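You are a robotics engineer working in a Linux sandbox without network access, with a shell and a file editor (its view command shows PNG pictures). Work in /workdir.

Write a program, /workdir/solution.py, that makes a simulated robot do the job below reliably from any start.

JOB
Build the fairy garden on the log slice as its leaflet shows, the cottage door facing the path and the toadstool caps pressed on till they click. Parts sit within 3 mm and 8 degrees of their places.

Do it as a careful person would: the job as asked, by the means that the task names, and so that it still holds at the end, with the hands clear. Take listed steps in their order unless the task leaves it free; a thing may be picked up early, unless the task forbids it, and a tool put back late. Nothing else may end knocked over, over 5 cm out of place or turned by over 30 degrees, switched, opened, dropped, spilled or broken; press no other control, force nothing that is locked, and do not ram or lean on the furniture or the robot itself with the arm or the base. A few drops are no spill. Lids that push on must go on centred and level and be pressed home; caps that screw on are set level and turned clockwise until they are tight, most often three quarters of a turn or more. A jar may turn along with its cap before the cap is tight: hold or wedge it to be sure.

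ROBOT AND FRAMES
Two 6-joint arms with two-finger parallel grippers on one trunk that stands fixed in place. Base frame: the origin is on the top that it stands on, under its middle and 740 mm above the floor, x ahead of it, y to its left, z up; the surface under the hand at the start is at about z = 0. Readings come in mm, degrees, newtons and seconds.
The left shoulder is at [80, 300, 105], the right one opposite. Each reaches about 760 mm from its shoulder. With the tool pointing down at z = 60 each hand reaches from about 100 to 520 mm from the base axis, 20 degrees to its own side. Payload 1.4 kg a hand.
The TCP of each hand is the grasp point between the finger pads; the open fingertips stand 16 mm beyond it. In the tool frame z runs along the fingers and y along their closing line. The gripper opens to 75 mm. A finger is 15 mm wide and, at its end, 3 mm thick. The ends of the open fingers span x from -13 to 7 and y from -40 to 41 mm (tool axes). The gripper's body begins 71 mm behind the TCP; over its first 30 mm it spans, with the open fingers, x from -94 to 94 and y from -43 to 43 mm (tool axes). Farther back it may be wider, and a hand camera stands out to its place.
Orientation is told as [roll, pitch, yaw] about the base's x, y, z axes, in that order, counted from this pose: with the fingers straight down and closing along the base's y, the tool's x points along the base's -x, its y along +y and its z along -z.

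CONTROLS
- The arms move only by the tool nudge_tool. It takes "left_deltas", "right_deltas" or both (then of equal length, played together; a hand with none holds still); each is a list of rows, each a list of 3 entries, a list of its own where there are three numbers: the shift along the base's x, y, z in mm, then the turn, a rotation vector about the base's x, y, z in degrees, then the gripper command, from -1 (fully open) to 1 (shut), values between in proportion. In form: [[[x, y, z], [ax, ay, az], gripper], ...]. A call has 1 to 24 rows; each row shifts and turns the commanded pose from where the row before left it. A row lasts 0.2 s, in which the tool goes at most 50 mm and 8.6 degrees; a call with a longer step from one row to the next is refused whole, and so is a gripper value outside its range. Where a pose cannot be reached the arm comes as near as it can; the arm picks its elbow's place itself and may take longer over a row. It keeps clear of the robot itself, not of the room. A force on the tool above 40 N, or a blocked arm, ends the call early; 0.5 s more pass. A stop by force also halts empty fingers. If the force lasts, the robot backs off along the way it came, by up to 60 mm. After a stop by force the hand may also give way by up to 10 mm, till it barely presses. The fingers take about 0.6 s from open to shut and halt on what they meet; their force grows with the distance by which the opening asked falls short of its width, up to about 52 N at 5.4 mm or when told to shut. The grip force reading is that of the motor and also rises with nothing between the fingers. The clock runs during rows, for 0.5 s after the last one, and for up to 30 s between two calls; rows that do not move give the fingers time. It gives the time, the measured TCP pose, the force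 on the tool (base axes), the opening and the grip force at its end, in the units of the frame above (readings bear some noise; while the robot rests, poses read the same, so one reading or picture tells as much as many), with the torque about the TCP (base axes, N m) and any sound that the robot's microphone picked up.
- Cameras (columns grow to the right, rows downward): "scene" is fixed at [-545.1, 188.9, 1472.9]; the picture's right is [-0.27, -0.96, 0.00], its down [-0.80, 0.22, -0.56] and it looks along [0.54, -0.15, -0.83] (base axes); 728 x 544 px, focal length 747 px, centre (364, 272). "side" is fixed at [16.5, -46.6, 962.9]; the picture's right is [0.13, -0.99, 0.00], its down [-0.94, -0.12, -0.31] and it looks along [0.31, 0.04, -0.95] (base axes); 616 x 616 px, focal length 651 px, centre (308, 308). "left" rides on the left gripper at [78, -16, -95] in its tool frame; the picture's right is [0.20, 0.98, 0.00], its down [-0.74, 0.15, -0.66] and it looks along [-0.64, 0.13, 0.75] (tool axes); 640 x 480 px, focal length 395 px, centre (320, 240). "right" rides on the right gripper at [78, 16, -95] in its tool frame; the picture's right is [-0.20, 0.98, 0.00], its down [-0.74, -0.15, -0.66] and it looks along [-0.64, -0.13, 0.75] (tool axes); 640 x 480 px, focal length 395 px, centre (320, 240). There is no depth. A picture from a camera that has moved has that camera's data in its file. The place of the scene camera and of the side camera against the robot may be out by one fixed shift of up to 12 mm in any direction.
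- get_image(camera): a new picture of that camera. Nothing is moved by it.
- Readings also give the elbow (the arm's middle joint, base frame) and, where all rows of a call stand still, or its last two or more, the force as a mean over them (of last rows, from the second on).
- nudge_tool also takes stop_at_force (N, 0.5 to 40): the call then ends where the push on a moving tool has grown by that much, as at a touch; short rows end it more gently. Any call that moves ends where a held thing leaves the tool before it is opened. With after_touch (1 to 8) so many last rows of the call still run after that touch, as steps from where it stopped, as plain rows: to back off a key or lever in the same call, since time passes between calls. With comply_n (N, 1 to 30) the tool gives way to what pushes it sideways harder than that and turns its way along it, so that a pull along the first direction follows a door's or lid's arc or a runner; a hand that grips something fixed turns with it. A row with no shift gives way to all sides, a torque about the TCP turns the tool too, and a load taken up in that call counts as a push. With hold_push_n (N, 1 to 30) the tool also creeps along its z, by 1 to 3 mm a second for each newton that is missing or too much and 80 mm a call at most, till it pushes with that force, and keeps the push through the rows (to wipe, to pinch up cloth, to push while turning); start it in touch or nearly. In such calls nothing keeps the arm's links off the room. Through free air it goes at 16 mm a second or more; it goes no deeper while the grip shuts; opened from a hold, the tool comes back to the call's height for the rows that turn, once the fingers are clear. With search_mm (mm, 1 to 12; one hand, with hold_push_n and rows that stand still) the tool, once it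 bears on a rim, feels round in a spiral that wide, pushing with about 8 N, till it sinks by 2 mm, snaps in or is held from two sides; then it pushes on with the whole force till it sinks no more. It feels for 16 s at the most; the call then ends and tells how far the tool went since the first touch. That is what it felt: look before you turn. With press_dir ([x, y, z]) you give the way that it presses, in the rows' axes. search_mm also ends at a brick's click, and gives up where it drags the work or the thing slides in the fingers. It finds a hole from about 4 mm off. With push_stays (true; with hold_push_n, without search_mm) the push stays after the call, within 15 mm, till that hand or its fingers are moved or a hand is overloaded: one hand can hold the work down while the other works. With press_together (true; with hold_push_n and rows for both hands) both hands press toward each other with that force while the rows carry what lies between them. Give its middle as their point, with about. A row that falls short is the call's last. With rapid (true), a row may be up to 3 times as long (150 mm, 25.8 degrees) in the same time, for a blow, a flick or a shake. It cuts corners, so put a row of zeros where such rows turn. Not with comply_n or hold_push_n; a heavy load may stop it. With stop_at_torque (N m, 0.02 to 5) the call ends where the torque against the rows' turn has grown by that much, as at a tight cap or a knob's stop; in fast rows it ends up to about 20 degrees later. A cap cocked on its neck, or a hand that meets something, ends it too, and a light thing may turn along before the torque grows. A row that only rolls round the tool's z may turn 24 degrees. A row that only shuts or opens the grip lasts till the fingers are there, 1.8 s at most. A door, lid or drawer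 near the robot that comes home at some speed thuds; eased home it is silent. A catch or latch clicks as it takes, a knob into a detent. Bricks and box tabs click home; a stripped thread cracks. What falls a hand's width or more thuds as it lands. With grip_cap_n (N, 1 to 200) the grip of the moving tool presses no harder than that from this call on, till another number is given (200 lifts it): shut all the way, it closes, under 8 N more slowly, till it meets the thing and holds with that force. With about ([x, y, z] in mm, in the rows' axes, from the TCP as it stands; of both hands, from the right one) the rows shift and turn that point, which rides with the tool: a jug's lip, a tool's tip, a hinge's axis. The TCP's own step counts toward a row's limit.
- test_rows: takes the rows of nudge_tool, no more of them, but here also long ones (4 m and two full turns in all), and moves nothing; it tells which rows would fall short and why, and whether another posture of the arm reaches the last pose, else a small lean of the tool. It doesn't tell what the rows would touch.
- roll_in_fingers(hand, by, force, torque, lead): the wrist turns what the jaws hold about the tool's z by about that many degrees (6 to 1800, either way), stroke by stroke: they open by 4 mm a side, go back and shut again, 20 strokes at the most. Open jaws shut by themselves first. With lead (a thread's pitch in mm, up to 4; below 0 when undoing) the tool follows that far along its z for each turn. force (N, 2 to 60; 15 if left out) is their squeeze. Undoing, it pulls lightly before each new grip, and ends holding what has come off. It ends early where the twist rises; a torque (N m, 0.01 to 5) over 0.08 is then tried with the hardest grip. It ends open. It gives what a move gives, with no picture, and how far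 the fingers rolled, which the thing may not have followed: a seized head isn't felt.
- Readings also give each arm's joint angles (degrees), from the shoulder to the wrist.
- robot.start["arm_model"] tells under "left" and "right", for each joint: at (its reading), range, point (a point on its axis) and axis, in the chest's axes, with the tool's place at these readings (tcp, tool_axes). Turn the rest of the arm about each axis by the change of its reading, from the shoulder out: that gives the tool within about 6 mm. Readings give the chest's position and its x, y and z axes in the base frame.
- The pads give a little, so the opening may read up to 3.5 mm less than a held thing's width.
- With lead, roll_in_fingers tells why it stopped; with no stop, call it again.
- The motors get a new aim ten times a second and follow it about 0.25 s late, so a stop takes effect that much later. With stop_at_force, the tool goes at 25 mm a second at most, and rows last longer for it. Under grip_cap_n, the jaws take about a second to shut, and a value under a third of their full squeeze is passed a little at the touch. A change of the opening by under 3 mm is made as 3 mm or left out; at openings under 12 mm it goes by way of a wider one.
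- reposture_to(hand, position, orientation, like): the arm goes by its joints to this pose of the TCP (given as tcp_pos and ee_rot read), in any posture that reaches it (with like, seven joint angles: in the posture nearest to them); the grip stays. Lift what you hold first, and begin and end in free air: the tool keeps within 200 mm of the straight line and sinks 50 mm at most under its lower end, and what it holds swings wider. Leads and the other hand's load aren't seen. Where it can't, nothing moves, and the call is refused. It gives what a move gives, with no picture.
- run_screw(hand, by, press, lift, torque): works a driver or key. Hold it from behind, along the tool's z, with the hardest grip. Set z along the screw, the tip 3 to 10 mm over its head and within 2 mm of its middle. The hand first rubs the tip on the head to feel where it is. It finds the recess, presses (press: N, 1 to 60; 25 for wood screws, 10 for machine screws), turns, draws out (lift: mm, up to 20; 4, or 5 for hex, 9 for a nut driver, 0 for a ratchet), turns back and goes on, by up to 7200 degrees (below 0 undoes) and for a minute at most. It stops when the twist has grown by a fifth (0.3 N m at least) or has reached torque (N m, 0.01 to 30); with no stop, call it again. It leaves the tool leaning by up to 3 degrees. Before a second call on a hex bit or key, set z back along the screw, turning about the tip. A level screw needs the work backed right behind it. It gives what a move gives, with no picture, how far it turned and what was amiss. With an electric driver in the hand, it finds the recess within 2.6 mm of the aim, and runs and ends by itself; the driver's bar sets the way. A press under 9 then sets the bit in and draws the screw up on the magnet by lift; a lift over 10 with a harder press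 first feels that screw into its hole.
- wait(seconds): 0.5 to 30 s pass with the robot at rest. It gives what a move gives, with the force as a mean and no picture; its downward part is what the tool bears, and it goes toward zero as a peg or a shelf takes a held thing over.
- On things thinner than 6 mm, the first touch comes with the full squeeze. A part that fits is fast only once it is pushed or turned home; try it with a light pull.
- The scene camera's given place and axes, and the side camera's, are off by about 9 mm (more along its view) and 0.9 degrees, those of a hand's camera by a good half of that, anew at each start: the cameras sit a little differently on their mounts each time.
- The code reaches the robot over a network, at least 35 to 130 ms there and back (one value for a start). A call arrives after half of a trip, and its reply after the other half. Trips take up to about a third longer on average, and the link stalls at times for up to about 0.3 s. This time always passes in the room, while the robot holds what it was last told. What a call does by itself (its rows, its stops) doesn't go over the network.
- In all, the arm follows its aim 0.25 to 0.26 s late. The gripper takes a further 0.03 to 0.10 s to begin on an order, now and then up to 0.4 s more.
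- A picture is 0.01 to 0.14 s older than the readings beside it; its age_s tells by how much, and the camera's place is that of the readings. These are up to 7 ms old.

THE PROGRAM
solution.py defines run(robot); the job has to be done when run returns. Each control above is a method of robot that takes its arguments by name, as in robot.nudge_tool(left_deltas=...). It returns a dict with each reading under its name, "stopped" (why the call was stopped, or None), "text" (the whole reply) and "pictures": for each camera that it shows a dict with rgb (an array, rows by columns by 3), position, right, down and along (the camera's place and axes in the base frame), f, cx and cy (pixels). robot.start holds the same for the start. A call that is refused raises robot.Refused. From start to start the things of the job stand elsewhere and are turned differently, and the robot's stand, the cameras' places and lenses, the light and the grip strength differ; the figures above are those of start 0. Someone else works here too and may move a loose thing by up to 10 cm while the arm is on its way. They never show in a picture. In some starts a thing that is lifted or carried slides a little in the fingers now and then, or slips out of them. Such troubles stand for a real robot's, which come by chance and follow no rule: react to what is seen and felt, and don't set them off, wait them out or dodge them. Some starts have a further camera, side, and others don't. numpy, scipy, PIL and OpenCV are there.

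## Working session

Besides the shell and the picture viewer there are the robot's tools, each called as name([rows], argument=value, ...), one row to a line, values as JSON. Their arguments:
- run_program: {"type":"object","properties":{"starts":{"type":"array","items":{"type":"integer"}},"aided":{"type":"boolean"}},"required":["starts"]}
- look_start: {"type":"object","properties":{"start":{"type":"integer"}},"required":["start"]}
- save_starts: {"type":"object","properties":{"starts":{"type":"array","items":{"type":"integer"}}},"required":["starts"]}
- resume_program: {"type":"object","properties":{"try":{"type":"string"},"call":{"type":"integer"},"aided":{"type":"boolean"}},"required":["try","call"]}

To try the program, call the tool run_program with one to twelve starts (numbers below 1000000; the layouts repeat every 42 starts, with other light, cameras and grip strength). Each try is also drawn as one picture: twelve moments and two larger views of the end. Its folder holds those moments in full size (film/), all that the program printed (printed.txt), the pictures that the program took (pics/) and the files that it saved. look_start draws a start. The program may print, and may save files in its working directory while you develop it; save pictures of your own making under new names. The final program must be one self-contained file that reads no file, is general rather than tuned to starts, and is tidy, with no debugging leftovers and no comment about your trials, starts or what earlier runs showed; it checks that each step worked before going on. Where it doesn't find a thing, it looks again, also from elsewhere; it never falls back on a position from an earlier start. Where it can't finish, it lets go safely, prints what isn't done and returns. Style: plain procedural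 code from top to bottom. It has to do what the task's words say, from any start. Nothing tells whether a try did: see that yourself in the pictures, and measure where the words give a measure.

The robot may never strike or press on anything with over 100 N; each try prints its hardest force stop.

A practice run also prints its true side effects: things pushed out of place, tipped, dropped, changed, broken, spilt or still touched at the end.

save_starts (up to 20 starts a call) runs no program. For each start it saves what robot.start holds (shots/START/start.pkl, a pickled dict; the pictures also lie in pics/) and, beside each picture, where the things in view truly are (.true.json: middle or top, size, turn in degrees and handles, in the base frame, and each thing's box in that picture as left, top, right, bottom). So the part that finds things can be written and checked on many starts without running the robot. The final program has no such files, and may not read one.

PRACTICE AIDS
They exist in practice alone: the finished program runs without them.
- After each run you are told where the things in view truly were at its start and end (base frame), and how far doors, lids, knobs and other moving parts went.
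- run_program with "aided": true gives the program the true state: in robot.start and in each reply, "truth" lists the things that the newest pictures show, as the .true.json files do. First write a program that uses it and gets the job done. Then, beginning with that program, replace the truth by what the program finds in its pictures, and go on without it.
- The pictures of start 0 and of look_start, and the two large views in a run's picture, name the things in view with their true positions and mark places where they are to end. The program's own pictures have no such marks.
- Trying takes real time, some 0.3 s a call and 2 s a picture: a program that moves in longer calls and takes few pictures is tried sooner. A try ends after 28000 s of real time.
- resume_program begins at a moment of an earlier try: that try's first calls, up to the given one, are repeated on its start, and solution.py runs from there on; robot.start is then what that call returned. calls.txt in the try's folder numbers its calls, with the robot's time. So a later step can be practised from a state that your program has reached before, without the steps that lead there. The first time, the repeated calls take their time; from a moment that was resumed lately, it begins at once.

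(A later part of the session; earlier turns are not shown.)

```bash
cd /workdir && cat src/p8.py && cat src/dev.py && cat build.sh final.sh
```

```text
# ---------------------------------------------------------------- looking round

# Postures, high above everything, from which a hand's camera sees its side of the table.
SURVEY = np.array([(-10, -38, 91, 82, 75, 80), (-45, -33, 91, 82, 90, 90), (-50, -23, 96, 82, 35, 105),
                   (-110, -28, 96, 82, 50, 105), (-60, -38, 96, 82, 80, 102), (20, -33, 86, 82, 85, 95),
                   (30, -38, 91, 82, 100, 105), (45, -33, 91, 82, 75, 95), (60, -33, 96, 82, 65, 102),
                   (85, -38, 91, 82, 90, 95), (-20, -33, 91, 82, 105, -95)])


def raise_arm(job, hand):
    """Takes an arm from its starting place straight up and then to its parking place."""
    joints = joints_now(job, hand)
    x, y = read_tool(hand, joints)[:2, 3]
    raised = frame(-SIDE[hand] * joints[0] * Z, (x, y, 315)) @ turned(Y, -38) @ DOWN
    glide(job, hand, np.append(solve_joints(hand, raised)[:5], joints[5]))
    glide(job, hand, PARK)


def survey(job, scatter):
    """Takes views of the whole table, from postures that are scattered by so many degrees."""
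    views = []
    for hand in HANDS:
        for number, joints in enumerate(SURVEY):
            joints = joints + job["random"].uniform(-scatter, scatter, 6) * (1, 0, 0, 0, 1, 0.5)
            (glide if number else travel)(job, hand, joints)
            views.append(take_view(job, hand))
        glide(job, hand, PARK)
    return views


def find_the_rest(job):
    """Searches the views for what is lacking, and looks closely where there are signs of it."""
    for kind in COUNTS:
        visited = []
        while True:
            leads = [lead for lead in search(job, kind) if all(length(lead - other) > 40 for other in visited)]
            if not leads or len(visited) == 3:
                break
            visited.append(leads[0])
            look_at(job, HANDS, leads[0], 260)


def find_everything(job, first):
    """Surveys the table and maps all that is on it. The first time, the cameras are studied too."""
    job["views"] = []
    views = survey(job, 0 if first else 10)
    if first:
        for hand in HANDS:
            study_camera(job, hand)
        adjust(job)
    for view in views:
        hide_robot(job, view)
    for kind in [*COUNTS, "slice"]:
        search(job, kind)
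    if lacking(job, "slice"):
        raise Setback("the log slice wasn't found")
    map_clutter(job)
    find_the_rest(job)
    map_clutter(job)
    say("found", [(t["kind"], middle_of(t).round().tolist()) for t in job["things"]], [k for k in COUNTS if lacking(job, k)])


def is_gone(job, thing):
    """Whether the views show that a thing has left its place. Where they are in doubt, it is looked at closely."""
    for looks in range(3):
        fits = [sight(job, view, thing) for view in best_views(job, thing["kind"], thing["pose"], 4)]
        fits = [fit for fit in fits if fit["share"] > 0.3]
        if fits: say("stock", thing["kind"], mean_quality(fits), [(round(float(f["quality"]), 2), round(float(f["share"]), 2)) for f in fits])
        if not fits or any(map(borne_out, fits)):
            return False
        if looks == 2 or sum(fit["share"] for fit in fits) > 1.8 and mean_quality(fits) < 0.1:
            return True
        look_at(job, HANDS, middle_of(thing), 240)


def bears_a_part(job, thing):
    offsets = np.array([middle_of(other) - middle_of(thing) for other in job["things"]])
    return thing["kind"] not in TOPS and ((length(offsets[:, :2]) < 5) & (offsets[:, 2] > 15)).any()


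def take_stock(job, point):
    """Looks afresh round a point, forgets the things that are no longer there and searches for them nearby.

    Loose parts right at the point may have been nudged, so they are found anew in any case."""
    job["views"] = []
    for _ in range(3):
        look_at(job, HANDS, point, 280)
    for thing in sorted(job["things"], key=lambda thing: -middle_of(thing)[2]):
        if not bears_a_part(job, thing) and is_gone(job, thing):
            reach = SHAPES[thing["kind"]]["radius"] if thing["kind"] in TOPS else 1
            job["things"] = [other for other in job["things"] if length(middle_of(other) - middle_of(thing)) > reach]
    for thing in [thing for kind in SEATS for thing in loose_things(job, kind)]:
        if length((middle_of(thing) - point)[:2]) < 30:
            forget(job, thing)
    find_the_rest(job)


def check_door(job, cottage):
    """Makes sure which wall of the cottage has the door, by looking from further sides till it shows."""
    blue, cream = COLOUR_NAMES.index("blue"), COLOUR_NAMES.index("cream")
    for looks in range(3):
        poses = cottage["pose"] @ turned(Z, np.arange(0, 360, 90))
        doors, scores = carry(poses, grid((-4, 0, 4), [-23], (16, 22, 28))), np.array([0.2, 0, 0.1, 0])
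        for view in best_views(job, "cottage", cottage["pose"], 8):
            facing = (unit(doors[:, 4] - view["camera"][:3, 3]) * poses[:, :3, 1]).sum(1)
            likeness = LIKENESS[bins_of(view, doors)].mean(1)
            scores += np.clip(2 * facing - 0.3, 0, 1) * (likeness[:, blue] - likeness[:, cream])
        best = scores.argmax()
        say("door", scores)
        if scores[best] > 0.8 or scores[(best + 2) % 4] < -1.5 and best % 2 == 0 or looks == 2:
            break
        look_at(job, HANDS, middle_of(cottage), 200, Z - poses[best, :3, 1] * (-1) ** looks)
    if best:
        forget(job, cottage)
        confirm(job, "cottage", poses[best], 5)
    for cottage in things_of(job, "cottage"):
        cottage["door seen"] = True


# ---------------------------------------------------------------- the job

# How many steps, recoveries included, may be spent on one part, and for how many a survey of the table counts.
MOST_ROUNDS = 52
SURVEY_ROUNDS = 8


def sits_in(job, thing, seat):
    """Whether a part is in this seat. A cap is only so once it has clicked."""
    if lacking(job, "slice") or thing["kind"] == "cap" and seat not in job["pressed seats"]:
        return False
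    offsets = twist(inverse(turns_of(thing["kind"], place_on(things_of(job, "slice")[0], *seat))) @ thing["pose"])
    return ((length(offsets[:, :3]) < 10) & (length(offsets[:, 3:]) < 5)).any()


def open_steps(job):
    """The kinds and seats that are still to be done, in the leaflet's order."""
    return [(kind, seat) for kind, seats in SEATS.items() for seat in seats
            if not any(sits_in(job, thing, seat) for thing in things_of(job, kind))]


def loose_things(job, kind):
    return [thing for thing in things_of(job, kind) if not any(sits_in(job, thing, seat) for seat in SEATS[kind])]


def put_aside(job):
    """Sets the load down on a free spot of the table: upright if it can stand and the grasp allows it, or else lying.

    What can't be laid down as it is held is stood up all the same, and left to tip over."""
    load = job["load"]
    kind, pose = load["kind"], tool_now(job, load["hand"]) @ load["pose"]
    spots = list(free_spots(job, {"kind": kind, "pose": pose}, pose, 5))
    resting = np.concatenate([turns_of(kind, rest) for spot in spots for rest in rest_poses(kind, spot, 30)])
    upright = np.concatenate([frame(np.outer(range(0, 360, 30), Z), spot) for spot in spots])
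    stands = UPRIGHT in KINDS[kind][2] and handiest(job, upright)[0] < 8
    put_down(job, upright if stands or handiest(job, resting)[0] == np.inf else resting)


def do_step(job, kind, seat):
    """Does the next thing that it takes to get a part of this kind into the seat."""
    say("======", kind, seat)
    cottages = [cottage for cottage in things_of(job, "cottage") if "door seen" not in cottage]
    if job["load"] and (job["load"]["kind"] != kind or job["load"]["setbacks"] >= MOST_SETBACKS):
        put_aside(job)
    elif lacking(job, "slice") or not (job["load"] or loose_things(job, kind)):
        job["rounds"][len(job["pressed seats"])] += SURVEY_ROUNDS
        find_everything(job, not job["landmarks"])
        if lacking(job, "slice") or not (job["load"] or loose_things(job, kind)) and lacking(job, kind):
            raise Setback(f"a {kind} wasn't found")
    elif job["load"]:
        base = things_of(job, ENTRIES[kind][1])[0]
        goal = place_on(things_of(job, "slice")[0], *seat)
        if base["kind"] != "slice":
            goal = shifted((goal - base["pose"])[2, 3] * Z) @ base["pose"]
        pose = insert(job, goal, base)
        job["pressed seats"].add(seat)
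        let_go(job, pose)
    elif cottages:
        check_door(job, cottages[0])
    else:
        job["views"], goal, things = [], place_on(things_of(job, "slice")[0], *seat), loose_things(job, kind)
        thing = min(things, key=lambda thing: len(things) > 1 and plan_grasp(job, thing, thing["pose"], goal, {}, 5)["cost"])
        grasp, job["focus"] = plan_move(job, thing, goal), middle_of(thing)
        if "hand" not in grasp:
            shove(job, thing)
            take_stock(job, job["focus"])
            return
        say("plan", middle_of(thing), grasp["hand"], grasp["cost"], grasp["width"], np.degrees(np.arcsin(-grasp["tool"][2, 0])), twist(grasp["skew"])[:3], grasp["goal"] is goal)
        pick_up(job, thing, grasp)
        if grasp["goal"] is not goal and kind in SOCKETS["fence holder"] and grasp["goal"][2, 2] > 0.99:
            let_go(job, insert(job, grasp["goal"], things_of(job, "fence holder")[0]))
        elif grasp["goal"] is not goal:
            put_down(job, turns_of(kind, grasp["goal"]))


def back_off(job):
    """After a setback: lifts the hand that was at work as far as it goes, and marks its posture as one to avoid."""
    if job["load"]:
        job["load"]["setbacks"] += 1
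    for hand in HANDS:
        job["shunned"][hand].append(joints_now(job, hand))
        if tool_now(job, hand)[2, 3] < 170:
            with contextlib.suppress(Setback):
                rise(job, hand)


def clear_hands(job):
    """Sets down what is still held and parks the arms."""
    for _ in range(4):
        try:
            if job["load"]:
                put_aside(job)
            travel(job, "left", PARK)
            return
        except Setback as setback:
            print("Setback:", setback)
            back_off(job)


def run(robot):
    job = {"robot": robot, "reply": robot.start, "random": np.random.default_rng(0), "clicks": 0,
           "errors": {hand: USUAL_ERRORS.copy() for hand in HANDS},
           "usual errors": {hand: USUAL_ERRORS.copy() for hand in HANDS},
           "asked opening": {hand: 75 for hand in HANDS},
           "shunned": {hand: [] for hand in HANDS}, "refused": {hand: [] for hand in HANDS},
           "views": [], "sightings": [], "landmarks": [], "things": [], "clutter": np.zeros((0, 3)),
           "greys": {}, "load": None, "focus": None, "pressed seats": set(), "rounds": collections.Counter()}
    JOB[:] = [job]
    for hand in HANDS:
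        raise_arm(job, hand)
    rounds, shaken, checked = job["rounds"], False, False
    while rounds[len(job["pressed seats"])] < MOST_ROUNDS and (open_steps(job) or not checked):
        rounds[len(job["pressed seats"])] += 1
        try:
            if shaken:
                take_stock(job, job["focus"])
                shaken = False
            elif open_steps(job):
                checked = False
                do_step(job, *open_steps(job)[0])
            else:
                take_stock(job, middle_of(things_of(job, "slice")[0]))
                checked = True
        except Setback as setback:
            say("SETBACK", setback)
            print("Setback:", setback)
            back_off(job)
            shaken = job["focus"] is not None and (shaken or not isinstance(setback, NoWay))
    clear_hands(job)
    print("Not done: " + ", ".join(kind for kind, _ in open_steps(job)) if open_steps(job) else "The garden is built.")


# ---- development wrapper
import pickle, time, traceback
class Logged:
    def __init__(self, robot):
        self.robot, self.log, self.Refused = robot, [], robot.Refused
        self.start = {k: v for k, v in robot.start.items() if k != "truth"}
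    def __getattr__(self, name):
        def call(**kw):
            try:
                r = getattr(self.robot, name)(**kw)
            except self.Refused as e:
                self.log.append((name, kw, str(e))); raise
            self.log.append((name, kw, {**r, "pictures": {c: {k: v for k, v in p.items() if k != "rgb"} for c, p in r.get("pictures", {}).items()}}))
            NOW[:] = [r.get("time_s", NOW[0]), len(self.log)]
            return {k: v for k, v in r.items() if k != "truth"}
        return call
NOW = [0, 0]
def say(*a):
    with open("say.txt", "a") as f:
        print("%d %.0fs" % (NOW[1], NOW[0]), *[np.round(x, 2).tolist() if isinstance(x, (np.ndarray, float, np.floating)) else x for x in a], file=f)
plain_run = run
def run(robot):
    logged = Logged(robot)
    try:
        plain_run(logged)
    except Exception:
        say(traceback.format_exc()); print(traceback.format_exc()[-600:])
    say("cpu", time.process_time())
    pickle.dump(({**robot.start, "pictures": {}}, logged.log), open("log.pkl", "wb"))
JOB = []
import sys, zlib
FITS, plain_measure, plain_take, plain_run2 = [], measure, take_view, run
def take_view(job, hand):
    view = plain_take(job, hand); view["call"] = NOW[1]
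    return view
plain_follow = follow_load
def follow_load(view, shape, pose, others, tool):
    kind = next(k for k in SHAPES if SHAPES[k] is shape)
    return record(plain_follow(view, shape, pose, others, tool), view, kind, pose, others, tool, None)
def measure(view, kind, pose, others, pivot, covariance):
    return record(plain_measure(view, kind, pose, others, pivot, covariance), view, kind, pose, others, pivot, covariance)
def record(fit, view, kind, pose, others, pivot, covariance):
    names = [sys._getframe(n).f_code.co_name for n in (2, 3, 4)]
    kinds = [(next((k for k in SHAPES if SHAPES[k] is s), view["opening"]), p) for s, p in others]
    FITS.append(dict(i=NOW[1], call=view["call"], hand=view["hand"], focal=view["focal"], camera=view["camera"], opening=view["opening"], joints=view["joints"],
                     mask=zlib.compress(np.packbits(view["bins"] == HIDDEN).tobytes(), 1), kind=kind, pose=pose, others=kinds, pivot=pivot, cov=covariance, fit=fit, caller=names))
    return fit
def run(robot):
    plain_run2(robot)
    pickle.dump(FITS, open("fits.pkl", "wb"))
    job = {k: v for k, v in JOB[0].items() if k not in ("robot", "views", "reply")}
    pickle.dump(job, open("job.pkl", "wb"))
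#!/bin/bash
cd /workdir/src; cat p1.py p1b.py p2.py p3.py p4.py p5.py p6.py p7.py p8.py dev.py > ../solution.py; python -m py_compile ../solution.py && wc -l ../solution.py
#!/bin/bash
cd /workdir/src; cat p1.py p1b.py p2.py p3.py p4.py p5.py p6.py p7.py p8.py | grep -v -E '^\s*(if .*: )?say\(|JOB\[' > ../final.py; python -m py_compile ../final.py && wc -l ../final.py; grep -n "say\|JOB" ../final.py; awk 'length>120{print FILENAME":"NR": "length}' ../final.py
```

```bash
cd /workdir && cat src/p6.py
```

```text
# ---------------------------------------------------------------- moving

PARK = np.array([-20, -35, 95, 80, 90, 0.0])
JOINT_LEVERS = np.array([7, 7, 6, 4.5, 3.5, 2])
FOOT_ZONES = ((54, 116, 57), (57, 57, 140))
SPHERE = np.unique(unit(grid(*[(-3, -1, 1, 3)] * 3)).round(6), axis=0)


def nudge(job, hand, steps, exact=True):
    """Plays steps of the tool, each a turn and a shift in the base's axes."""
    grip = float(np.clip(1 - job["asked opening"][hand] / 37.5, -1, 1))
    rows = [[step[3:].tolist(), step[:3].tolist(), grip] for step in np.asarray(steps, float)]
    try:
        reply = job["robot"].nudge_tool(**{hand + "_deltas": rows})
    except job["robot"].Refused as refusal:
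        raise Setback(f"a move was refused: {refusal}")
    take_in(job, reply)
    if reply["stopped"] or exact and any("out of reach" in key for key in reply):
        raise Setback(f"a move of the {hand} hand ended early: {reply['stopped'] or 'out of reach'}")


def set_opening(job, hand, opening):
    job["asked opening"][hand] = opening
    nudge(job, hand, np.zeros((4, 6)), exact=False)


def steps_through(hand, joints):
    tools = read_tool(hand, joints)
    return np.c_[twist(tools[1:] @ inverse(tools[:-1]))[:, :3], np.diff(tools[:, :3, 3], axis=0)]


def eased(rows):
    """The shares of a way that are covered after each row, starting and ending gently."""
    return (1 - np.cos(np.linspace(0, np.pi, int(rows) + 3))) / 2


def glide(job, hand, goal):
    """Moves along a straight line of the joints. A joint may truly be at its end a few degrees before it reads so."""
    start = joints_now(job, hand)
    steps = steps_through(hand, np.linspace(start, goal, 31))
    rows = 48 * max(length(steps[:, :3]).max() / 8.2, length(steps[:, 3:]).max() / 45)
    legs = int(rows / 22) + 1
    for leg in range(legs):
        line = start + np.outer((leg + eased(rows / legs)) / legs, goal - start)
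        nudge(job, hand, steps_through(hand, line), exact=False)
        if length((read_tool(hand, line[-1]) - read_tool(hand, joints_now(job, hand)))[:3, 3]) > 50:
            raise Setback(f"the {hand} hand didn't get where it was sent")


def move_tool(job, hand, tool):
    """Moves the tool slowly along a short, straight line."""
    goal = joints_for(hand, tool, job["errors"][hand])
    if joint_room(goal) < 0:
        raise Setback(f"a pose is out of the {hand} arm's reach")
    path = np.array([joints_now(job, hand), goal])
    robot_allows(job, hand, path, True)
    step = steps_through(hand, path)[0]
    nudge(job, hand, np.outer(np.diff(eased(length(step * (3, 3, 3, 1, 1, 1)) / 7)), step))


def shell_of(balls):
    return (balls[:, None, :3] + balls[:, None, 3:] * SPHERE).reshape(-1, 3)


def obstacles_for(job, but=None):
    """A tree of points on everything that stands on the table."""
    skins = [carry(thing["pose"], SHAPES[thing["kind"]]["skin"]) for thing in job["things"] if thing is not but]
    return cKDTree(np.concatenate([shell_of(MAST_BALLS[:9]), job["clutter"], *skins]), balanced_tree=False)


@functools.cache
def rest_of_robot(hand):
    """A tree of points on the mast and on the other arm, parked."""
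    centres, radii = arm_balls(OTHER[hand], PARK, NO_ERRORS, hand_balls(OTHER[hand], 75)[::2])
    return cKDTree(shell_of(np.concatenate([np.c_[centres, radii][:-2], MAST_BALLS])))


def gaps_to(tree, centres, radii):
    """How far balls stay from the points of a tree, up to 45 mm."""
    gaps = np.empty(centres.shape[:-1])
    for chosen in (radii < 15, radii >= 15):
        gaps[..., chosen] = tree.query(centres[..., chosen, :], distance_upper_bound=45 + radii[chosen].max(initial=0))[0]
    return np.minimum(gaps - radii, 45)


def gaps_to_robot(job, hand, joints, in_hand):
    """How far the arm's balls stay from where the robot, going by its readings, won't let them go."""
    centres, radii = arm_balls(hand, joints, NO_ERRORS, in_hand)
    count = len(in_hand)
    radii[:count] -= 6 * (in_hand[:, 0] > 60)
    gaps = gaps_to(rest_of_robot(hand), centres, radii)
    x, y, z = np.moveaxis(abs(centres[..., :count, :]) - SHOULDER["left"] * (0, 1, 0), -1, 0)
    zones = [np.maximum(np.hypot(centres[..., :count, 0] - SHOULDER["left"][0], y * depth / width) - depth, z - top)
             for depth, width, top in FOOT_ZONES]
    upper_arm = (length(centres[..., :count, None, :] - centres[..., None, -9:-3, :]) - radii[-9:-3]).min(-1)
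    gaps[..., :count] = np.minimum(gaps[..., :count], np.min([upper_arm, *zones], 0) - radii[:count])
    for posture, lack in job["refused"][hand]:
        gaps -= lack * np.exp(-(length(joints - posture)[..., None] / 25) ** 2)
    return gaps


def gaps_to_things(job, hand, joints, in_hand, obstacles):
    """The arm's balls, and how far each surely stays from the table and the obstacles."""
    centres, radii = arm_balls(hand, joints, job["errors"][hand], in_hand)
    doubts = np.append(0.03 * np.hypot(in_hand[:, 0], in_hand[:, 2] - FINGERTIP), np.full(len(radii) - len(in_hand), 8))
    return centres, radii, np.minimum(centres[..., 2] + 2 - radii, gaps_to(obstacles, centres, radii)) - doubts


def gaps_of(job, hand, joints, in_hand, obstacles):
    """The centres of the arm's balls, and how far each stays from everything."""
    centres, _, gaps = gaps_to_things(job, hand, joints, in_hand, obstacles)
    return centres[..., :-3, :], np.minimum(gaps, gaps_to_robot(job, hand, joints, in_hand))[..., :-3]


def balls_in_hand(job, hand):
    """The balls of the hand as it is now, with those of its load."""
    balls = hand_balls(hand, opening_now(job, hand))
    if job["load"] and job["load"]["hand"] == hand:
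        skin = SHAPES[job["load"]["kind"]]["skin"]
        points = carry(job["load"]["pose"], skin[::len(skin) // 40])
        balls = np.concatenate([balls, np.c_[points, np.full(len(points), 4)]])
    return balls


def robot_allows(job, hand, path, to_goal):
    """Asks the robot whether it can follow this path of the joints without meeting itself.

    Only rows of some length can fall short. A goal that it refuses is remembered as having less room than was thought."""
    counts = np.clip(length(np.diff(path, axis=0) * JOINT_LEVERS) // 30, 1, 24 // (len(path) - 1)).astype(int)
    joints = [path[:1]] + [np.linspace(*leg, count + 1)[1:] for *leg, count in zip(path, path[1:], counts)]
    rows = [[step[3:].tolist(), step[:3].tolist(), -1] for step in steps_through(hand, np.concatenate(joints))]
    try:
        text = job["robot"].test_rows(**{hand + "_deltas": rows})["text"]
    except job["robot"].Refused:
        return False
    if "fall short" in text: say("veto", hand, path, text)
    if to_goal and "would meet" in text and f" {len(rows)} (row" in text:
        room = gaps_to_robot(job, hand, path[-1], hand_balls(hand, opening_now(job, hand)))[:-3].min()
        job["refused"][hand].append((path[-1], max(room + 8, 3)))
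        raise NoWay(f"the {hand} arm would meet the robot itself")
    return "fall short" not in text or "at its end" in text


def way_points(job, hand, ends):
    """Postures that a path may pass through: the two ends, raised and folded versions of them, and mixtures."""
    raised = solve_joints(hand, shifted(np.outer((25, 55, 100), Z))[:, None] @ read_tool(hand, ends)).reshape(-1, 6)
    folded = np.where([0, 1, 1, 1, 1, 0], PARK, ends)
    stops = np.concatenate([ends, raised, np.linspace(ends, folded, 5)[1:].reshape(-1, 6)])
    stops = stops[np.append([True, True], joint_room(stops[2:]) > 3)]
    pairs = stops[job["random"].integers(len(stops), size=(2, 60))]
    mixed = pairs[0] + job["random"].random((60, 6)) * (pairs[1] - pairs[0]) + job["random"].normal(0, 6, (60, 6))
    return np.concatenate([stops, mixed[joint_room(mixed) > 3]])


def find_path(job, hand, goal, clearance):
    """The shortest path through way points that keeps so many mm clear, or at least gains room from its ends on."""
    obstacles, in_hand = obstacles_for(job), balls_in_hand(job, hand)
    stops = way_points(job, hand, np.array([joints_now(job, hand), goal]))
    end_centres, end_gaps = gaps_of(job, hand, stops[:2], in_hand, obstacles)

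    def free(joints):
        centres, gaps = gaps_of(job, hand, joints, in_hand, obstacles)
        needed = (end_gaps[:, None] - 2 + clearance / 130 * length(centres - end_centres[:, None])).min(0)
        floor = min(end_centres[..., 2].min() - 3, 80)
        return (gaps > np.minimum(needed, clearance)).all(1) & (centres[..., 2].min(1) > floor)

    @functools.cache
    def leg_free(first, second):
        line = np.linspace(stops[first], stops[second], int(spans[first, second] / 12) + 4)
        return free(line[2::4]).all() and free(line).all()

    stops = stops[free(stops)]
    spans = length((stops[:, None] - stops) * JOINT_LEVERS)
    costs = spans + 250
    for _ in range(200):
        before = dijkstra(costs, indices=0, return_predecessors=True)[1]
        route = [1]
        while route[0] > 0:
            route.insert(0, before[route[0]])
        if route[0] < 0:
            return None
        legs = list(zip(route, route[1:]))
        blocked = next((leg for leg in legs if not leg_free(*leg)), None) or next(
            (leg for end, leg in enumerate(legs, 2) if not robot_allows(job, hand, stops[route[:end]], leg[1] == 1)),
            None)
        if not blocked:
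            return stops[route[1:]]
        costs[blocked] = costs[blocked[::-1]] = np.inf
    return None


def travel(job, hand, goal):
    """Takes an arm round all obstacles to a posture, after parking the other arm."""
    for arm, posture in ((OTHER[hand], PARK), (hand, goal)):
        if abs(joints_now(job, arm) - posture).max() > (8 if arm != hand else 0.5):
            paths = (find_path(job, arm, posture, clearance) for clearance in (20, 14, 9, 5))
            path = next((path for path in paths if path is not None), None)
            if path is None:
                job["shunned"][arm].append(posture)
                raise NoWay(f"the {arm} arm found no free way")
            say("travel", arm, path.round())
            for stop in path:
                glide(job, arm, stop)


def look_at(job, hands, point, distance, side=Z):
    """Takes a view of a point from a new posture, at about this distance and from about this side, if it can."""
    angles = job["random"].uniform((-180, -40, -45), (180, 40, 45), (1500, 3)).T
    ranges = distance * job["random"].uniform(0.85, 1.25, 1500)
    spots = carry(CAMERA_MOUNT["left"], np.outer(ranges, (0, -0.28, 0.96))) * (1, 0, 1)
    tools = frame(np.outer(angles[0], Z), point) @ turned(X, angles[1]) @ turned(Y, angles[2]) @ DOWN @ shifted(-spots)
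    options, obstacles = [], obstacles_for(job)
    for hand in hands:
        joints = joints_for(hand, tools, job["errors"][hand])
        able = joint_room(joints) > 6
        joints, eyes = joints[able], (tools[able] @ CAMERA_MOUNT[hand])[:, :3, 3]
        earlier = np.array([PARK] + [view["joints"] for view in job["views"] if view["hand"] == hand])
        costs = angle_between(eyes - point, side) / 25 + length((joints - joints_now(job, hand)) * JOINT_LEVERS) / 500
        costs += 4 * np.exp(-length((joints[:, None] - earlier) * JOINT_LEVERS).min(1) / 200)
        order = np.argsort(costs)[:150]
        gaps = gaps_of(job, hand, joints[order], balls_in_hand(job, hand), obstacles)[1].min(1)
        sight_lines = point + unit(eyes[order] - point) * np.linspace(60, 0.8 * distance, 8)[:, None, None]
        for tree, margin in ((obstacles, 12), (rest_of_robot(hand), 30)):
            costs[order] += 3 * (tree.query(sight_lines, distance_upper_bound=margin)[0] < margin).any(0)
        options += [(costs[index], hand, joints[index]) for index in order[gaps > 21]]
    for _, hand, joints in sorted(options, key=lambda option: option[0])[:6]:
        with contextlib.suppress(NoWay):
            travel(job, hand, joints)
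            look(job, hand)
            return


# ---------------------------------------------------------------- choosing grasps

# The grips of each kind: height on its axis, turn of the closing line, width, how far the fingertips go beyond that
# point, and the cost of a grip that is less sure.
GRIPS = {"cottage": [(height, turn * Z, width, bite, cost) for turn, width in ((0, 44), (90, 50), (180, 44), (270, 50))
                     for height, bite, cost in ((49, 12, 0), (54, 3, 1.5))],
         "roof": [(23, 0 * Z, 54.6, 12, 0), (12, 90 * Z, 66.8, 6.5, 1), (29, 0 * Z, 54.6, 3, 1.5)],
         "pot": [(28, 0 * Z, 16.5, 12, 0), (31, 0 * Z, 17, 3, 1.5)],
         "stem": [(30, 0 * Z, 16, 12, 0), (35, 0 * Z, 15, 3, 1.5), (18, 0 * Z, 16.5, 12, 2),
                  (23.5, 90 * X, 47, 12, 2), (23.5, -90 * X, 47, 12, 2)],
         "cap": [(6.5, 0 * Z, 32, 4.5, 0)], "lantern": [(68, 0 * Z, 15.5, 12, 0)],
         "fence": [(33, 90 * Z, 52, 12, 0), (36, 0 * Z, 6.8, 12, 0)],
         "arch": [(53, 90 * Z, 52, 12, 0), (76, 0 * Z, 10, 7, 0)]}
FINGERTIP = 16
HOVER = 42


def turns_of(kind, pose):
    """The poses in which a thing looks the same as in this one."""
    return pose @ turned(Z, np.arange(0, 360, KINDS[kind][1]))


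def best_tool(job, hand, tools, opening, width, obstacles, slack=0):
    """The best of these tool poses to come down to and to leave upward again, after its cost.

    The fingers need room both at the opening and shut to the width, lest they catch a second thing."""
    tools = tools[(tools[:, 2, 2] < -0.35) & (abs(tools[:, 2, 1]) < (0.45 if opening else 1))]
    joints = joints_for(hand, shifted(np.outer((0, 14, HOVER), Z))[:, None] @ tools, job["errors"][hand])
    room = joint_room(joints).min(0)
    able = (room > 2) & (np.ptp(joints, axis=0).max(1) < 35)
    if not able.any():
        return np.inf, None
    tools, joints, in_hand = tools[able], joints[:, able], hand_balls(hand, opening)
    _, radii, gaps = gaps_to_things(job, hand, joints, in_hand, obstacles)
    gaps, radii = gaps.min(0)[:, :-3], radii[:-3].clip(max=25)
    shut = hand_balls(hand, width)[:2 * len(FINGER_BALLS)]
    gaps[:, :len(shut)] = np.minimum(gaps[:, :len(shut)], gaps_to(obstacles, carry(tools, shut[:, :3]), shut[:, 3]) - 1)
    own_gaps = gaps_to_robot(job, hand, joints, in_hand)[..., :-3].min((0, 2))
    costs = np.exp(1 - gaps / (0.7 + radii / 6)) @ radii / 12 + 5 * np.exp(-own_gaps / 5)
    costs += 2 * np.exp(-room[able] / 8) + (tools[:, 2, 1] / (0.3 if opening else 0.6)) ** 2
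    costs[(gaps.min(1) < -slack) | (own_gaps < -4 - slack)] = np.inf
    sight_lines = carry(tools, np.linspace((3, 0, 16), CAMERA_MOUNT[hand][:3, 3], 12))
    costs += 2 * (obstacles.query(sight_lines[:, 2:], distance_upper_bound=6)[0] < 6).any(1)
    for shunned in job["shunned"][hand]:
        costs += 5 * np.exp(-length(joints[0] - shunned) / 20)
    return costs.min(), tools[costs.argmin()]


def holds_for(kind, poses):
    """Tool poses in a thing's frame that come from above at all these poses of it, the cheapest first.

    In a tight spot the fingers may meet a thing askew; it then rights itself between them as they shut."""
    holds = []
    for height, turn, width, deepest, doubt in GRIPS[kind]:
        grip = frame(turn, height * Z)
        leaning = grip @ turned(Y, np.arange(-180, 180, 3.0) if turn[0] == 0 else [0]) @ DOWN
        costs, bites = np.full(len(leaning), 1.0 * doubt), np.full(len(leaning), 1.0 * deepest)
        for pose in poses:
            tools = turns_of(kind, pose)[:, None] @ leaning
            tools = tools[tools[..., 2, 2].argmin(0), range(len(leaning))]
            leans = np.degrees(np.arctan2(-tools[:, 2, 0], -tools[:, 2, 2]))
            costs += np.where((abs(leans) < 67) & (abs(tools[:, 2, 1]) < 0.2), ((leans - 7) / 35) ** 2, np.inf)
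            above = tools[:, 2, 3] - carry(pose, SHAPES[kind]["corners"])[:, 2].min()
            bites = np.minimum(bites, (above - 0.8 - 7 * abs(tools[:, 2, 0])) / np.maximum(-tools[:, 2, 2], 0.1))
        for skew in (0, -11, 11, -22, 22) if kind in ("cottage", "pot", "stem") and turn[0] == 0 else (0,):
            holds += [{"cost": cost + (deepest - bite) / 8 + abs(skew) ** 0.3, "width": width,
                       "hold": hold @ shifted((bite - FINGERTIP) * Z), "skew": grip @ turned(X, skew) @ inverse(grip),
                       "opening": min(width + 8 + deepest / 2 + abs(skew) / 7, 75)}
                      for cost, bite, hold in list(zip(costs, bites, leaning))[::2 if skew else 1] if cost < np.inf]
    return sorted(holds, key=lambda hold: hold["cost"])


def plan_grasp(job, thing, start, goal, known, ceiling=np.inf):
    """The cheapest grasp with which one hand could take a thing from start to goal; none unless under the ceiling."""
    kind, best, obstacles = thing["kind"], {"cost": ceiling}, obstacles_for(job, thing)
    for hold in holds_for(kind, (start, goal)):
        for hand in HANDS:
            cost, tools = hold["cost"], []
            for pose, tool in ((start, hold["skew"] @ hold["hold"]), (goal, hold["hold"])):
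                if cost < best["cost"] - 0.3:
                    key = hand, (pose @ tool).tobytes(), hold["opening"]
                    if key not in known:
                        options = turns_of(kind, pose) @ tool
                        known[key] = best_tool(job, hand, options, hold["opening"], hold["width"], obstacles)
                    cost, tools = cost + known[key][0], tools + [known[key][1]]
            if len(tools) == 2 and cost < best["cost"]:
                best = {**hold, "cost": cost, "hand": hand, "tool": tools[0], "goal": goal}
    return best


def free_spots(job, thing, goal, count):
    """Bare places on the table with room around them, handy for the arms that are nearest to the thing and goal."""
    cells = job["bare cells"]
    room = obstacles_for(job, thing).query(cells + 20 * Z, distance_upper_bound=130)[0]
    costs = np.where(room > 55, job["random"].normal(0, 15, len(cells)) - 2 * np.minimum(room, 130), np.inf)
    for pose in (thing["pose"], goal):
        shoulder = min(SHOULDER.values(), key=lambda shoulder: length(shoulder - pose[:3, 3]))
        costs += np.maximum(abs(length((cells - shoulder)[:, :2]) - 330), 50)
    for _ in range(count):
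        spot = cells[costs.argmin()]
        costs[length(cells - spot) < 110] = np.inf
        yield spot


def stops_for(job, thing, goal):
    """Poses in which a thing can be set down to be gripped anew: on the table, or in a free slot of its holder."""
    kind, start = thing["kind"], thing["pose"]
    slots = [place_on(holder, *slot) for holder in things_of(job, "fence holder")
             for slot in SOCKETS["fence holder"].get(kind, [])]
    stops = [slot for slot in slots if vacant(job, kind, slot)]
    for spot in free_spots(job, thing, goal, 3):
        rests = rest_poses(kind, spot, 45)
        stops += [rest for rest in rests if rest[2, 2] > 0.99 and start[2, 2] > -0.5] or rests
        stops += [rest for rest in rests if start[2, 2] < 0.9 and abs(rest[2, 2]) < 0.2
                  and abs(rest[2, :3] @ start[2, :3]) > 0.9]
    return stops


def plan_move(job, thing, goal, most_stops=2):
    """A grasp that takes a thing to the goal or, where that is awkward, to a stop from which it goes better."""
    known, useful = {}, []
    best = plan_grasp(job, thing, thing["pose"], goal, known)
    total = best["cost"] - 3
    for stop in stops_for(job, thing, goal) if total > 1.5 else []:
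        second = plan_grasp(job, thing, stop, goal, known, total - 1)
        if "hand" in second:
            useful.append({**second, "start": stop})
            first = plan_grasp(job, thing, thing["pose"], stop, known, total - second["cost"])
            if "hand" in first:
                best, total = first, first["cost"] + second["cost"] - 1
    for second in sorted(useful, key=lambda grasp: grasp["cost"])[:3] if most_stops > 1 else []:
        if "hand" not in best:
            best = plan_move(job, thing, second["start"], most_stops - 1)
    return best


def tools_behind(thing, heading, height):
    """Poses of the shut fingers at all leans, with their tips at this height and just short of a thing."""
    leans, turns, backs = grid(range(-20, 65, 4), (90, -90), range(10, 70, 2)).T
    tips = frame(np.outer(leans, Y), height * Z - np.outer(backs, X)) @ turned(Z, turns) @ DOWN
    tools = frame(heading * Z, middle_of(thing) * (1, 1, 0)) @ tips @ shifted(-FINGERTIP * Z)
    tools, finger = tools.reshape(-1, 30, 4, 4), hand_balls("left", 0)[:2 * len(FINGER_BALLS)]
    skin = cKDTree(carry(thing["pose"], SHAPES[thing["kind"]]["skin"]))
    clear = gaps_to(skin, carry(tools, finger[:, :3]), finger[:, 3]).min(-1) > 6 - height / 2.5
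    return tools[range(len(tools)), clear.argmax(1)][clear.any(1)]


def plan_shove(job, thing):
    """A hand, a pose of its shut fingers behind a thing and a stroke that pushes the thing to a handier place.

    Far out, the fingers lie too flat to get down behind it, and they rake it in by its top."""
    middle, obstacles = middle_of(thing) * (1, 1, 0), obstacles_for(job, thing)
    skin, options = carry(thing["pose"], SHAPES[thing["kind"]]["skin"][::5]), []
    for heading, way, share in grid(range(0, 360, 6), (40, 80), (0.3, 0.55, 0.8)):
        stroke = way * turned(Z, heading)[:3, 0] - 5 * (share - 0.3) * Z
        gaps = obstacles.query(skin + np.linspace(0 * stroke, stroke, 9)[:, None], distance_upper_bound=50)[0].min(1)
        if gaps.min() >= min(gaps[0] - 1, 10) and length(job["bare cells"] - middle - stroke).min() < 30:
            costs = {hand: abs(length((middle + stroke - SHOULDER[hand])[:2]) - 330) / 4 for hand in HANDS}
            hand, height = min(costs, key=costs.get), max(4, share * min(skin[:, 2].max(), 19))
            options.append((costs[hand] - min(gaps[-1], 50) / 10 + 10 * share, hand, heading, height, stroke))
    best, plan = np.inf, None
    for cost, hand, heading, height, stroke in sorted(options, key=lambda option: option[0])[:150]:
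        tools = tools_behind(thing, heading, height) if cost < best else []
        effort, tool = best_tool(job, hand, tools, 0, 0, obstacles) if len(tools) else (np.inf, None)
        for part in (0.5, 1) if cost + effort < best else ():
            effort += best_tool(job, hand, shifted([part * stroke]) @ tool, 0, 0, obstacles)[0]
        if cost + effort < best:
            best, plan = cost + effort, (hand, tool, stroke)
    if not plan:
        raise Setback(f"the {thing['kind']} can neither be gripped nor pushed where it is")
    return plan
```

```bash
cd /workdir && cat t20.py off2.py t33.py t41.py; cat ed.py; ls runs | tail -15
```

```text
import off2; from off2 import *
off2.VERB=False
for run in sys.argv[1:]:
    t0=time.time(); job=survey_job(run); Q=[]
    off2.say=lambda *a:Q.append(a)
    for k in COUNTS: search(job,k)
    map_clutter(job)
    print(run,'%.0fs'%(time.time()-t0),len(job['sightings']),len(job['clutter']),len(job['bare cells']),compare(job,run),[(a[1][:5],round(float(a[3]),2)) for a in Q if a[0]=='confirm'],flush=True)
import time,sys,os,copy
os.environ['OPENBLAS_NUM_THREADS']='1'
for f in('p1','p1b','p2','p3','p4','p5','p6','p7','p8'):
    if os.path.exists(f'src/{f}.py'): exec(compile(open(f'src/{f}.py').read(),f'src/{f}.py','exec'))
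cv2.setNumThreads(1)
np.set_printoptions(suppress=True,linewidth=200,precision=2)
from dl import *; from mont import mont
VERB=True
def say(*a):
    if VERB: print(*[np.round(x, 2).tolist() if isinstance(x, (np.ndarray, float, np.floating)) else x for x in a])
class One:
    def get_image(s,camera): return s.r
    def wait(s,seconds): return s.job['reply']
    def test_rows(s,**k): return {'text':'every row is in reach'}
def survey_job(run):
    st,log=load(run); R=One(); job=R.job=dict(robot=R,reply=st,errors={h:USUAL_ERRORS.copy() for h in HANDS},views=[],landmarks=[],things=[],sightings=[],load=None,shunned={h:[] for h in HANDS},clicks=0,refused={h:[] for h in HANDS},greys={},focus=None,clutter=np.zeros((0,3)),random=np.random.default_rng(0)); job['usual errors']={h:USUAL_ERRORS.copy() for h in HANDS}
    for n,k,r in log:
        if n=='get_image':
            R.r=r; take_view(job,k['camera'])
            if len(job['views'])==22: break
        elif 'left_tcp_pos' in r: job['reply']=r
    for h in HANDS: study_camera(job,h)
    adjust(job)
    for v in job['views']: hide_robot(job,v)
    return job
def compare(job,run):
    T=truth0(run); A=[];Bq=[];out=[]; used=set()
    for t in job['things']:
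        c=[(length(np.array(u['centre'][:2])-middle_of(t)[:2]),i) for i,u in enumerate(T) if KIND[u['name']]==t['kind']]
        if c and min(c)[0]<30: used.add(min(c)[1]); A.append((t,T[min(c)[1]]))
        else: out.append('FALSE %s %s'%(t['kind'],middle_of(t).round()))
    out+=['MISS %s %s'%(u['name'],u['centre']) for i,u in enumerate(T) if i not in used]
    if len(A)>2:
        a=np.array([middle_of(t)[:2] for t,u in A])@[1,1j]; b=np.array([u['centre'][:2] for t,u in A])@[1,1j]; r=((b-b.mean())*np.conj(a-a.mean())).sum(); r/=abs(r); e=abs((a-a.mean())*r-(b-b.mean()))
        for (t,u),x in zip(A,e):
            tilt=angle_between(t['pose'][:3,2],Z); per=KINDS[t['kind']][1]; dy=(twist(t['pose'])[2]+np.degrees(np.angle(r))-u['yaw']+per/2)%per-per/2
            if abs(tilt-u['tilt'])>10 or (per>15 and abs(dy)>4) or x>4 or abs(middle_of(t)[2]-u['centre'][2])>5: out.append('OFF %s d%.1f tilt %d/%d dyaw %d z %d'%(t['kind'],x,tilt,u['tilt'],dy,middle_of(t)[2]))
        out.insert(0,'gauge %.1f %.2f err %.1f/%.1f'%(abs(a.mean()-b.mean()),np.degrees(np.angle(r)),np.median(e),e.max()))
    return out
def draw(job,v,things=None):
    im=v['smooth'].copy(); im[v['bins']==HIDDEN]//=2
    for t in things or job['things']:
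        if view_worth(v,t['kind'],t['pose'])>0:
            for u in visible_edges(v,SHAPES[t['kind']],inverse(v['camera'])@t['pose'],scene_for(job,v,t))[1]: im[int(round(u[1])),int(round(u[0]))]=(0,255,255)
    return im
def topmap(job):
    im=np.zeros((len(MAP_X)//2+1,len(MAP_Y)//2+1,3),np.uint8)
    ix=lambda P:(np.clip(((P[:,0]-MAP_X[0])/10+.5).astype(int),0,len(im)-1),np.clip(((P[:,1]-MAP_Y[0])/10+.5).astype(int),0,im.shape[1]-1))
    im[ix(job['bare cells'])]=(0,60,0)
    C=job['clutter']; C=C[np.argsort(C[:,2])]; im[ix(C)]=cv2.applyColorMap(np.uint8(np.clip(30+C[:,2]*.6,0,255))[:,None],cv2.COLORMAP_JET)[:,0,::-1]
    for t in job['things']: im[ix(carry(t['pose'],SHAPES[t['kind']]['skin']))]=255
    im[ix(np.array([SHOULDER['left'],SHOULDER['right'],(0,0,0)]))]=(255,0,255)
    return cv2.resize(im[::-1,::-1],None,fx=3,fy=3,interpolation=0)
if __name__=='__main__':
    VERB=len(sys.argv)==2
    for s in sys.argv[1:]:
        t0=time.time(); run='011_start'+s; job=survey_job(run)
        search(job,COUNTS); t1=time.time(); map_clutter(job)
        print(s,'%.0fs %.1fs'%(t1-t0,time.time()-t1),len(job['sightings']),len(job['clutter']),np.percentile(length(misfits_of(job)),[50,90]).round(1),compare(job,run),flush=True)
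        job['robot']=None; pickle.dump(job,open(f'v/job{s}.pkl','wb'))
"""Builds survey jobs for all layouts: t33.py part"""
import off2; from off2 import *
off2.VERB=False
runs={}
for d in sorted(glob.glob('runs/02[1268]_start*')+glob.glob('runs/027_start8*')+glob.glob('runs/019_start*')+glob.glob('runs/018_start*')): runs[int(d.split('start')[1])%42]=d[5:]
for s in sorted(runs)[int(sys.argv[1])::2]:
    run=runs[s]; job=survey_job(run)
    for k in [*COUNTS,'slice']: search(job,k)
    map_clutter(job); print(s,run,[x for x in compare(job,run) if 'holder' not in x and 'dyaw -179' not in x and 'dyaw 179' not in x],[k for k in COUNTS if lacking(job,k)],flush=True)
    job['robot']=None; job['views']=[]; pickle.dump(job,open(f'v/lay{s}.pkl','wb'))
import off2; from off2 import *
off2.VERB=False
job=pickle.load(open('v/lay35.pkl','rb'))
obstacles=obstacles_for(job)
for point in np.array([(22,417,10),(30,170,10),(-40,420,10),(-50,200,10),(130,300,10)],float):
  for distance in (260,330,400):
    N=6000
    angles = job["random"].uniform((-180, -40, -45), (180, 40, 45), (N, 3)).T
    ranges = distance * job["random"].uniform(0.85, 1.25, N)
    spots = carry(CAMERA_MOUNT["left"], np.outer(ranges, (0, -0.28, 0.96))) * (1, 0, 1)
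    tools = frame(np.outer(angles[0], Z), point) @ turned(X, angles[1]) @ turned(Y, angles[2]) @ DOWN @ shifted(-spots)
    out=[]
    for hand in HANDS:
        joints = joints_for(hand, tools, job["errors"][hand]); able = joint_room(joints) > 6; J=joints[able]
        if not len(J): out.append((hand,0)); continue
        c,g=gaps_of(job, hand, J, hand_balls(hand,75), obstacles); g=g.min(1)
        ok=J[g>21]; vis=0
        for j in ok[:40]:
            v=dict(smooth=np.zeros((480,640,3),np.uint8)+100,focal=395.,centre=np.array([319.5,239.5]),hand=hand,joints=j,camera=true_camera(hand,j,job['errors'][hand]),opening=75); v['other joints']=PARK
            hide_robot(job,v); vis+=view_worth(v,'cap',shifted(point*(1,1,0)))>.4
        out.append((hand,len(J),len(ok),int(vis),round(g.max())))
    print(point,distance,out)
def sub(f,a,b,n=1):
    s=open('src/'+f+'.py').read(); assert s.count(a)==n,(f,s.count(a),a[:60]); open('src/'+f+'.py','w').write(s.replace(a,b))
def func(f,name,new):
    import re
    s=open('src/'+f+'.py').read(); m=re.search(r'^def '+name+r'\(.*?\n(?=\n\n\S|\Z)',s,re.S|re.M); assert m,name
    open('src/'+f+'.py','w').write(s[:m.start()]+new.lstrip('\n')+s[m.end():])
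028_start840032
028_start840033
028_start840034
029_start840004
029_start840012
029_start840027
029_start840029
029_start840030
029_start840035
029_start840036
029_start840037
029_start840038
029_start840039
029_start840040
029_start840041
```

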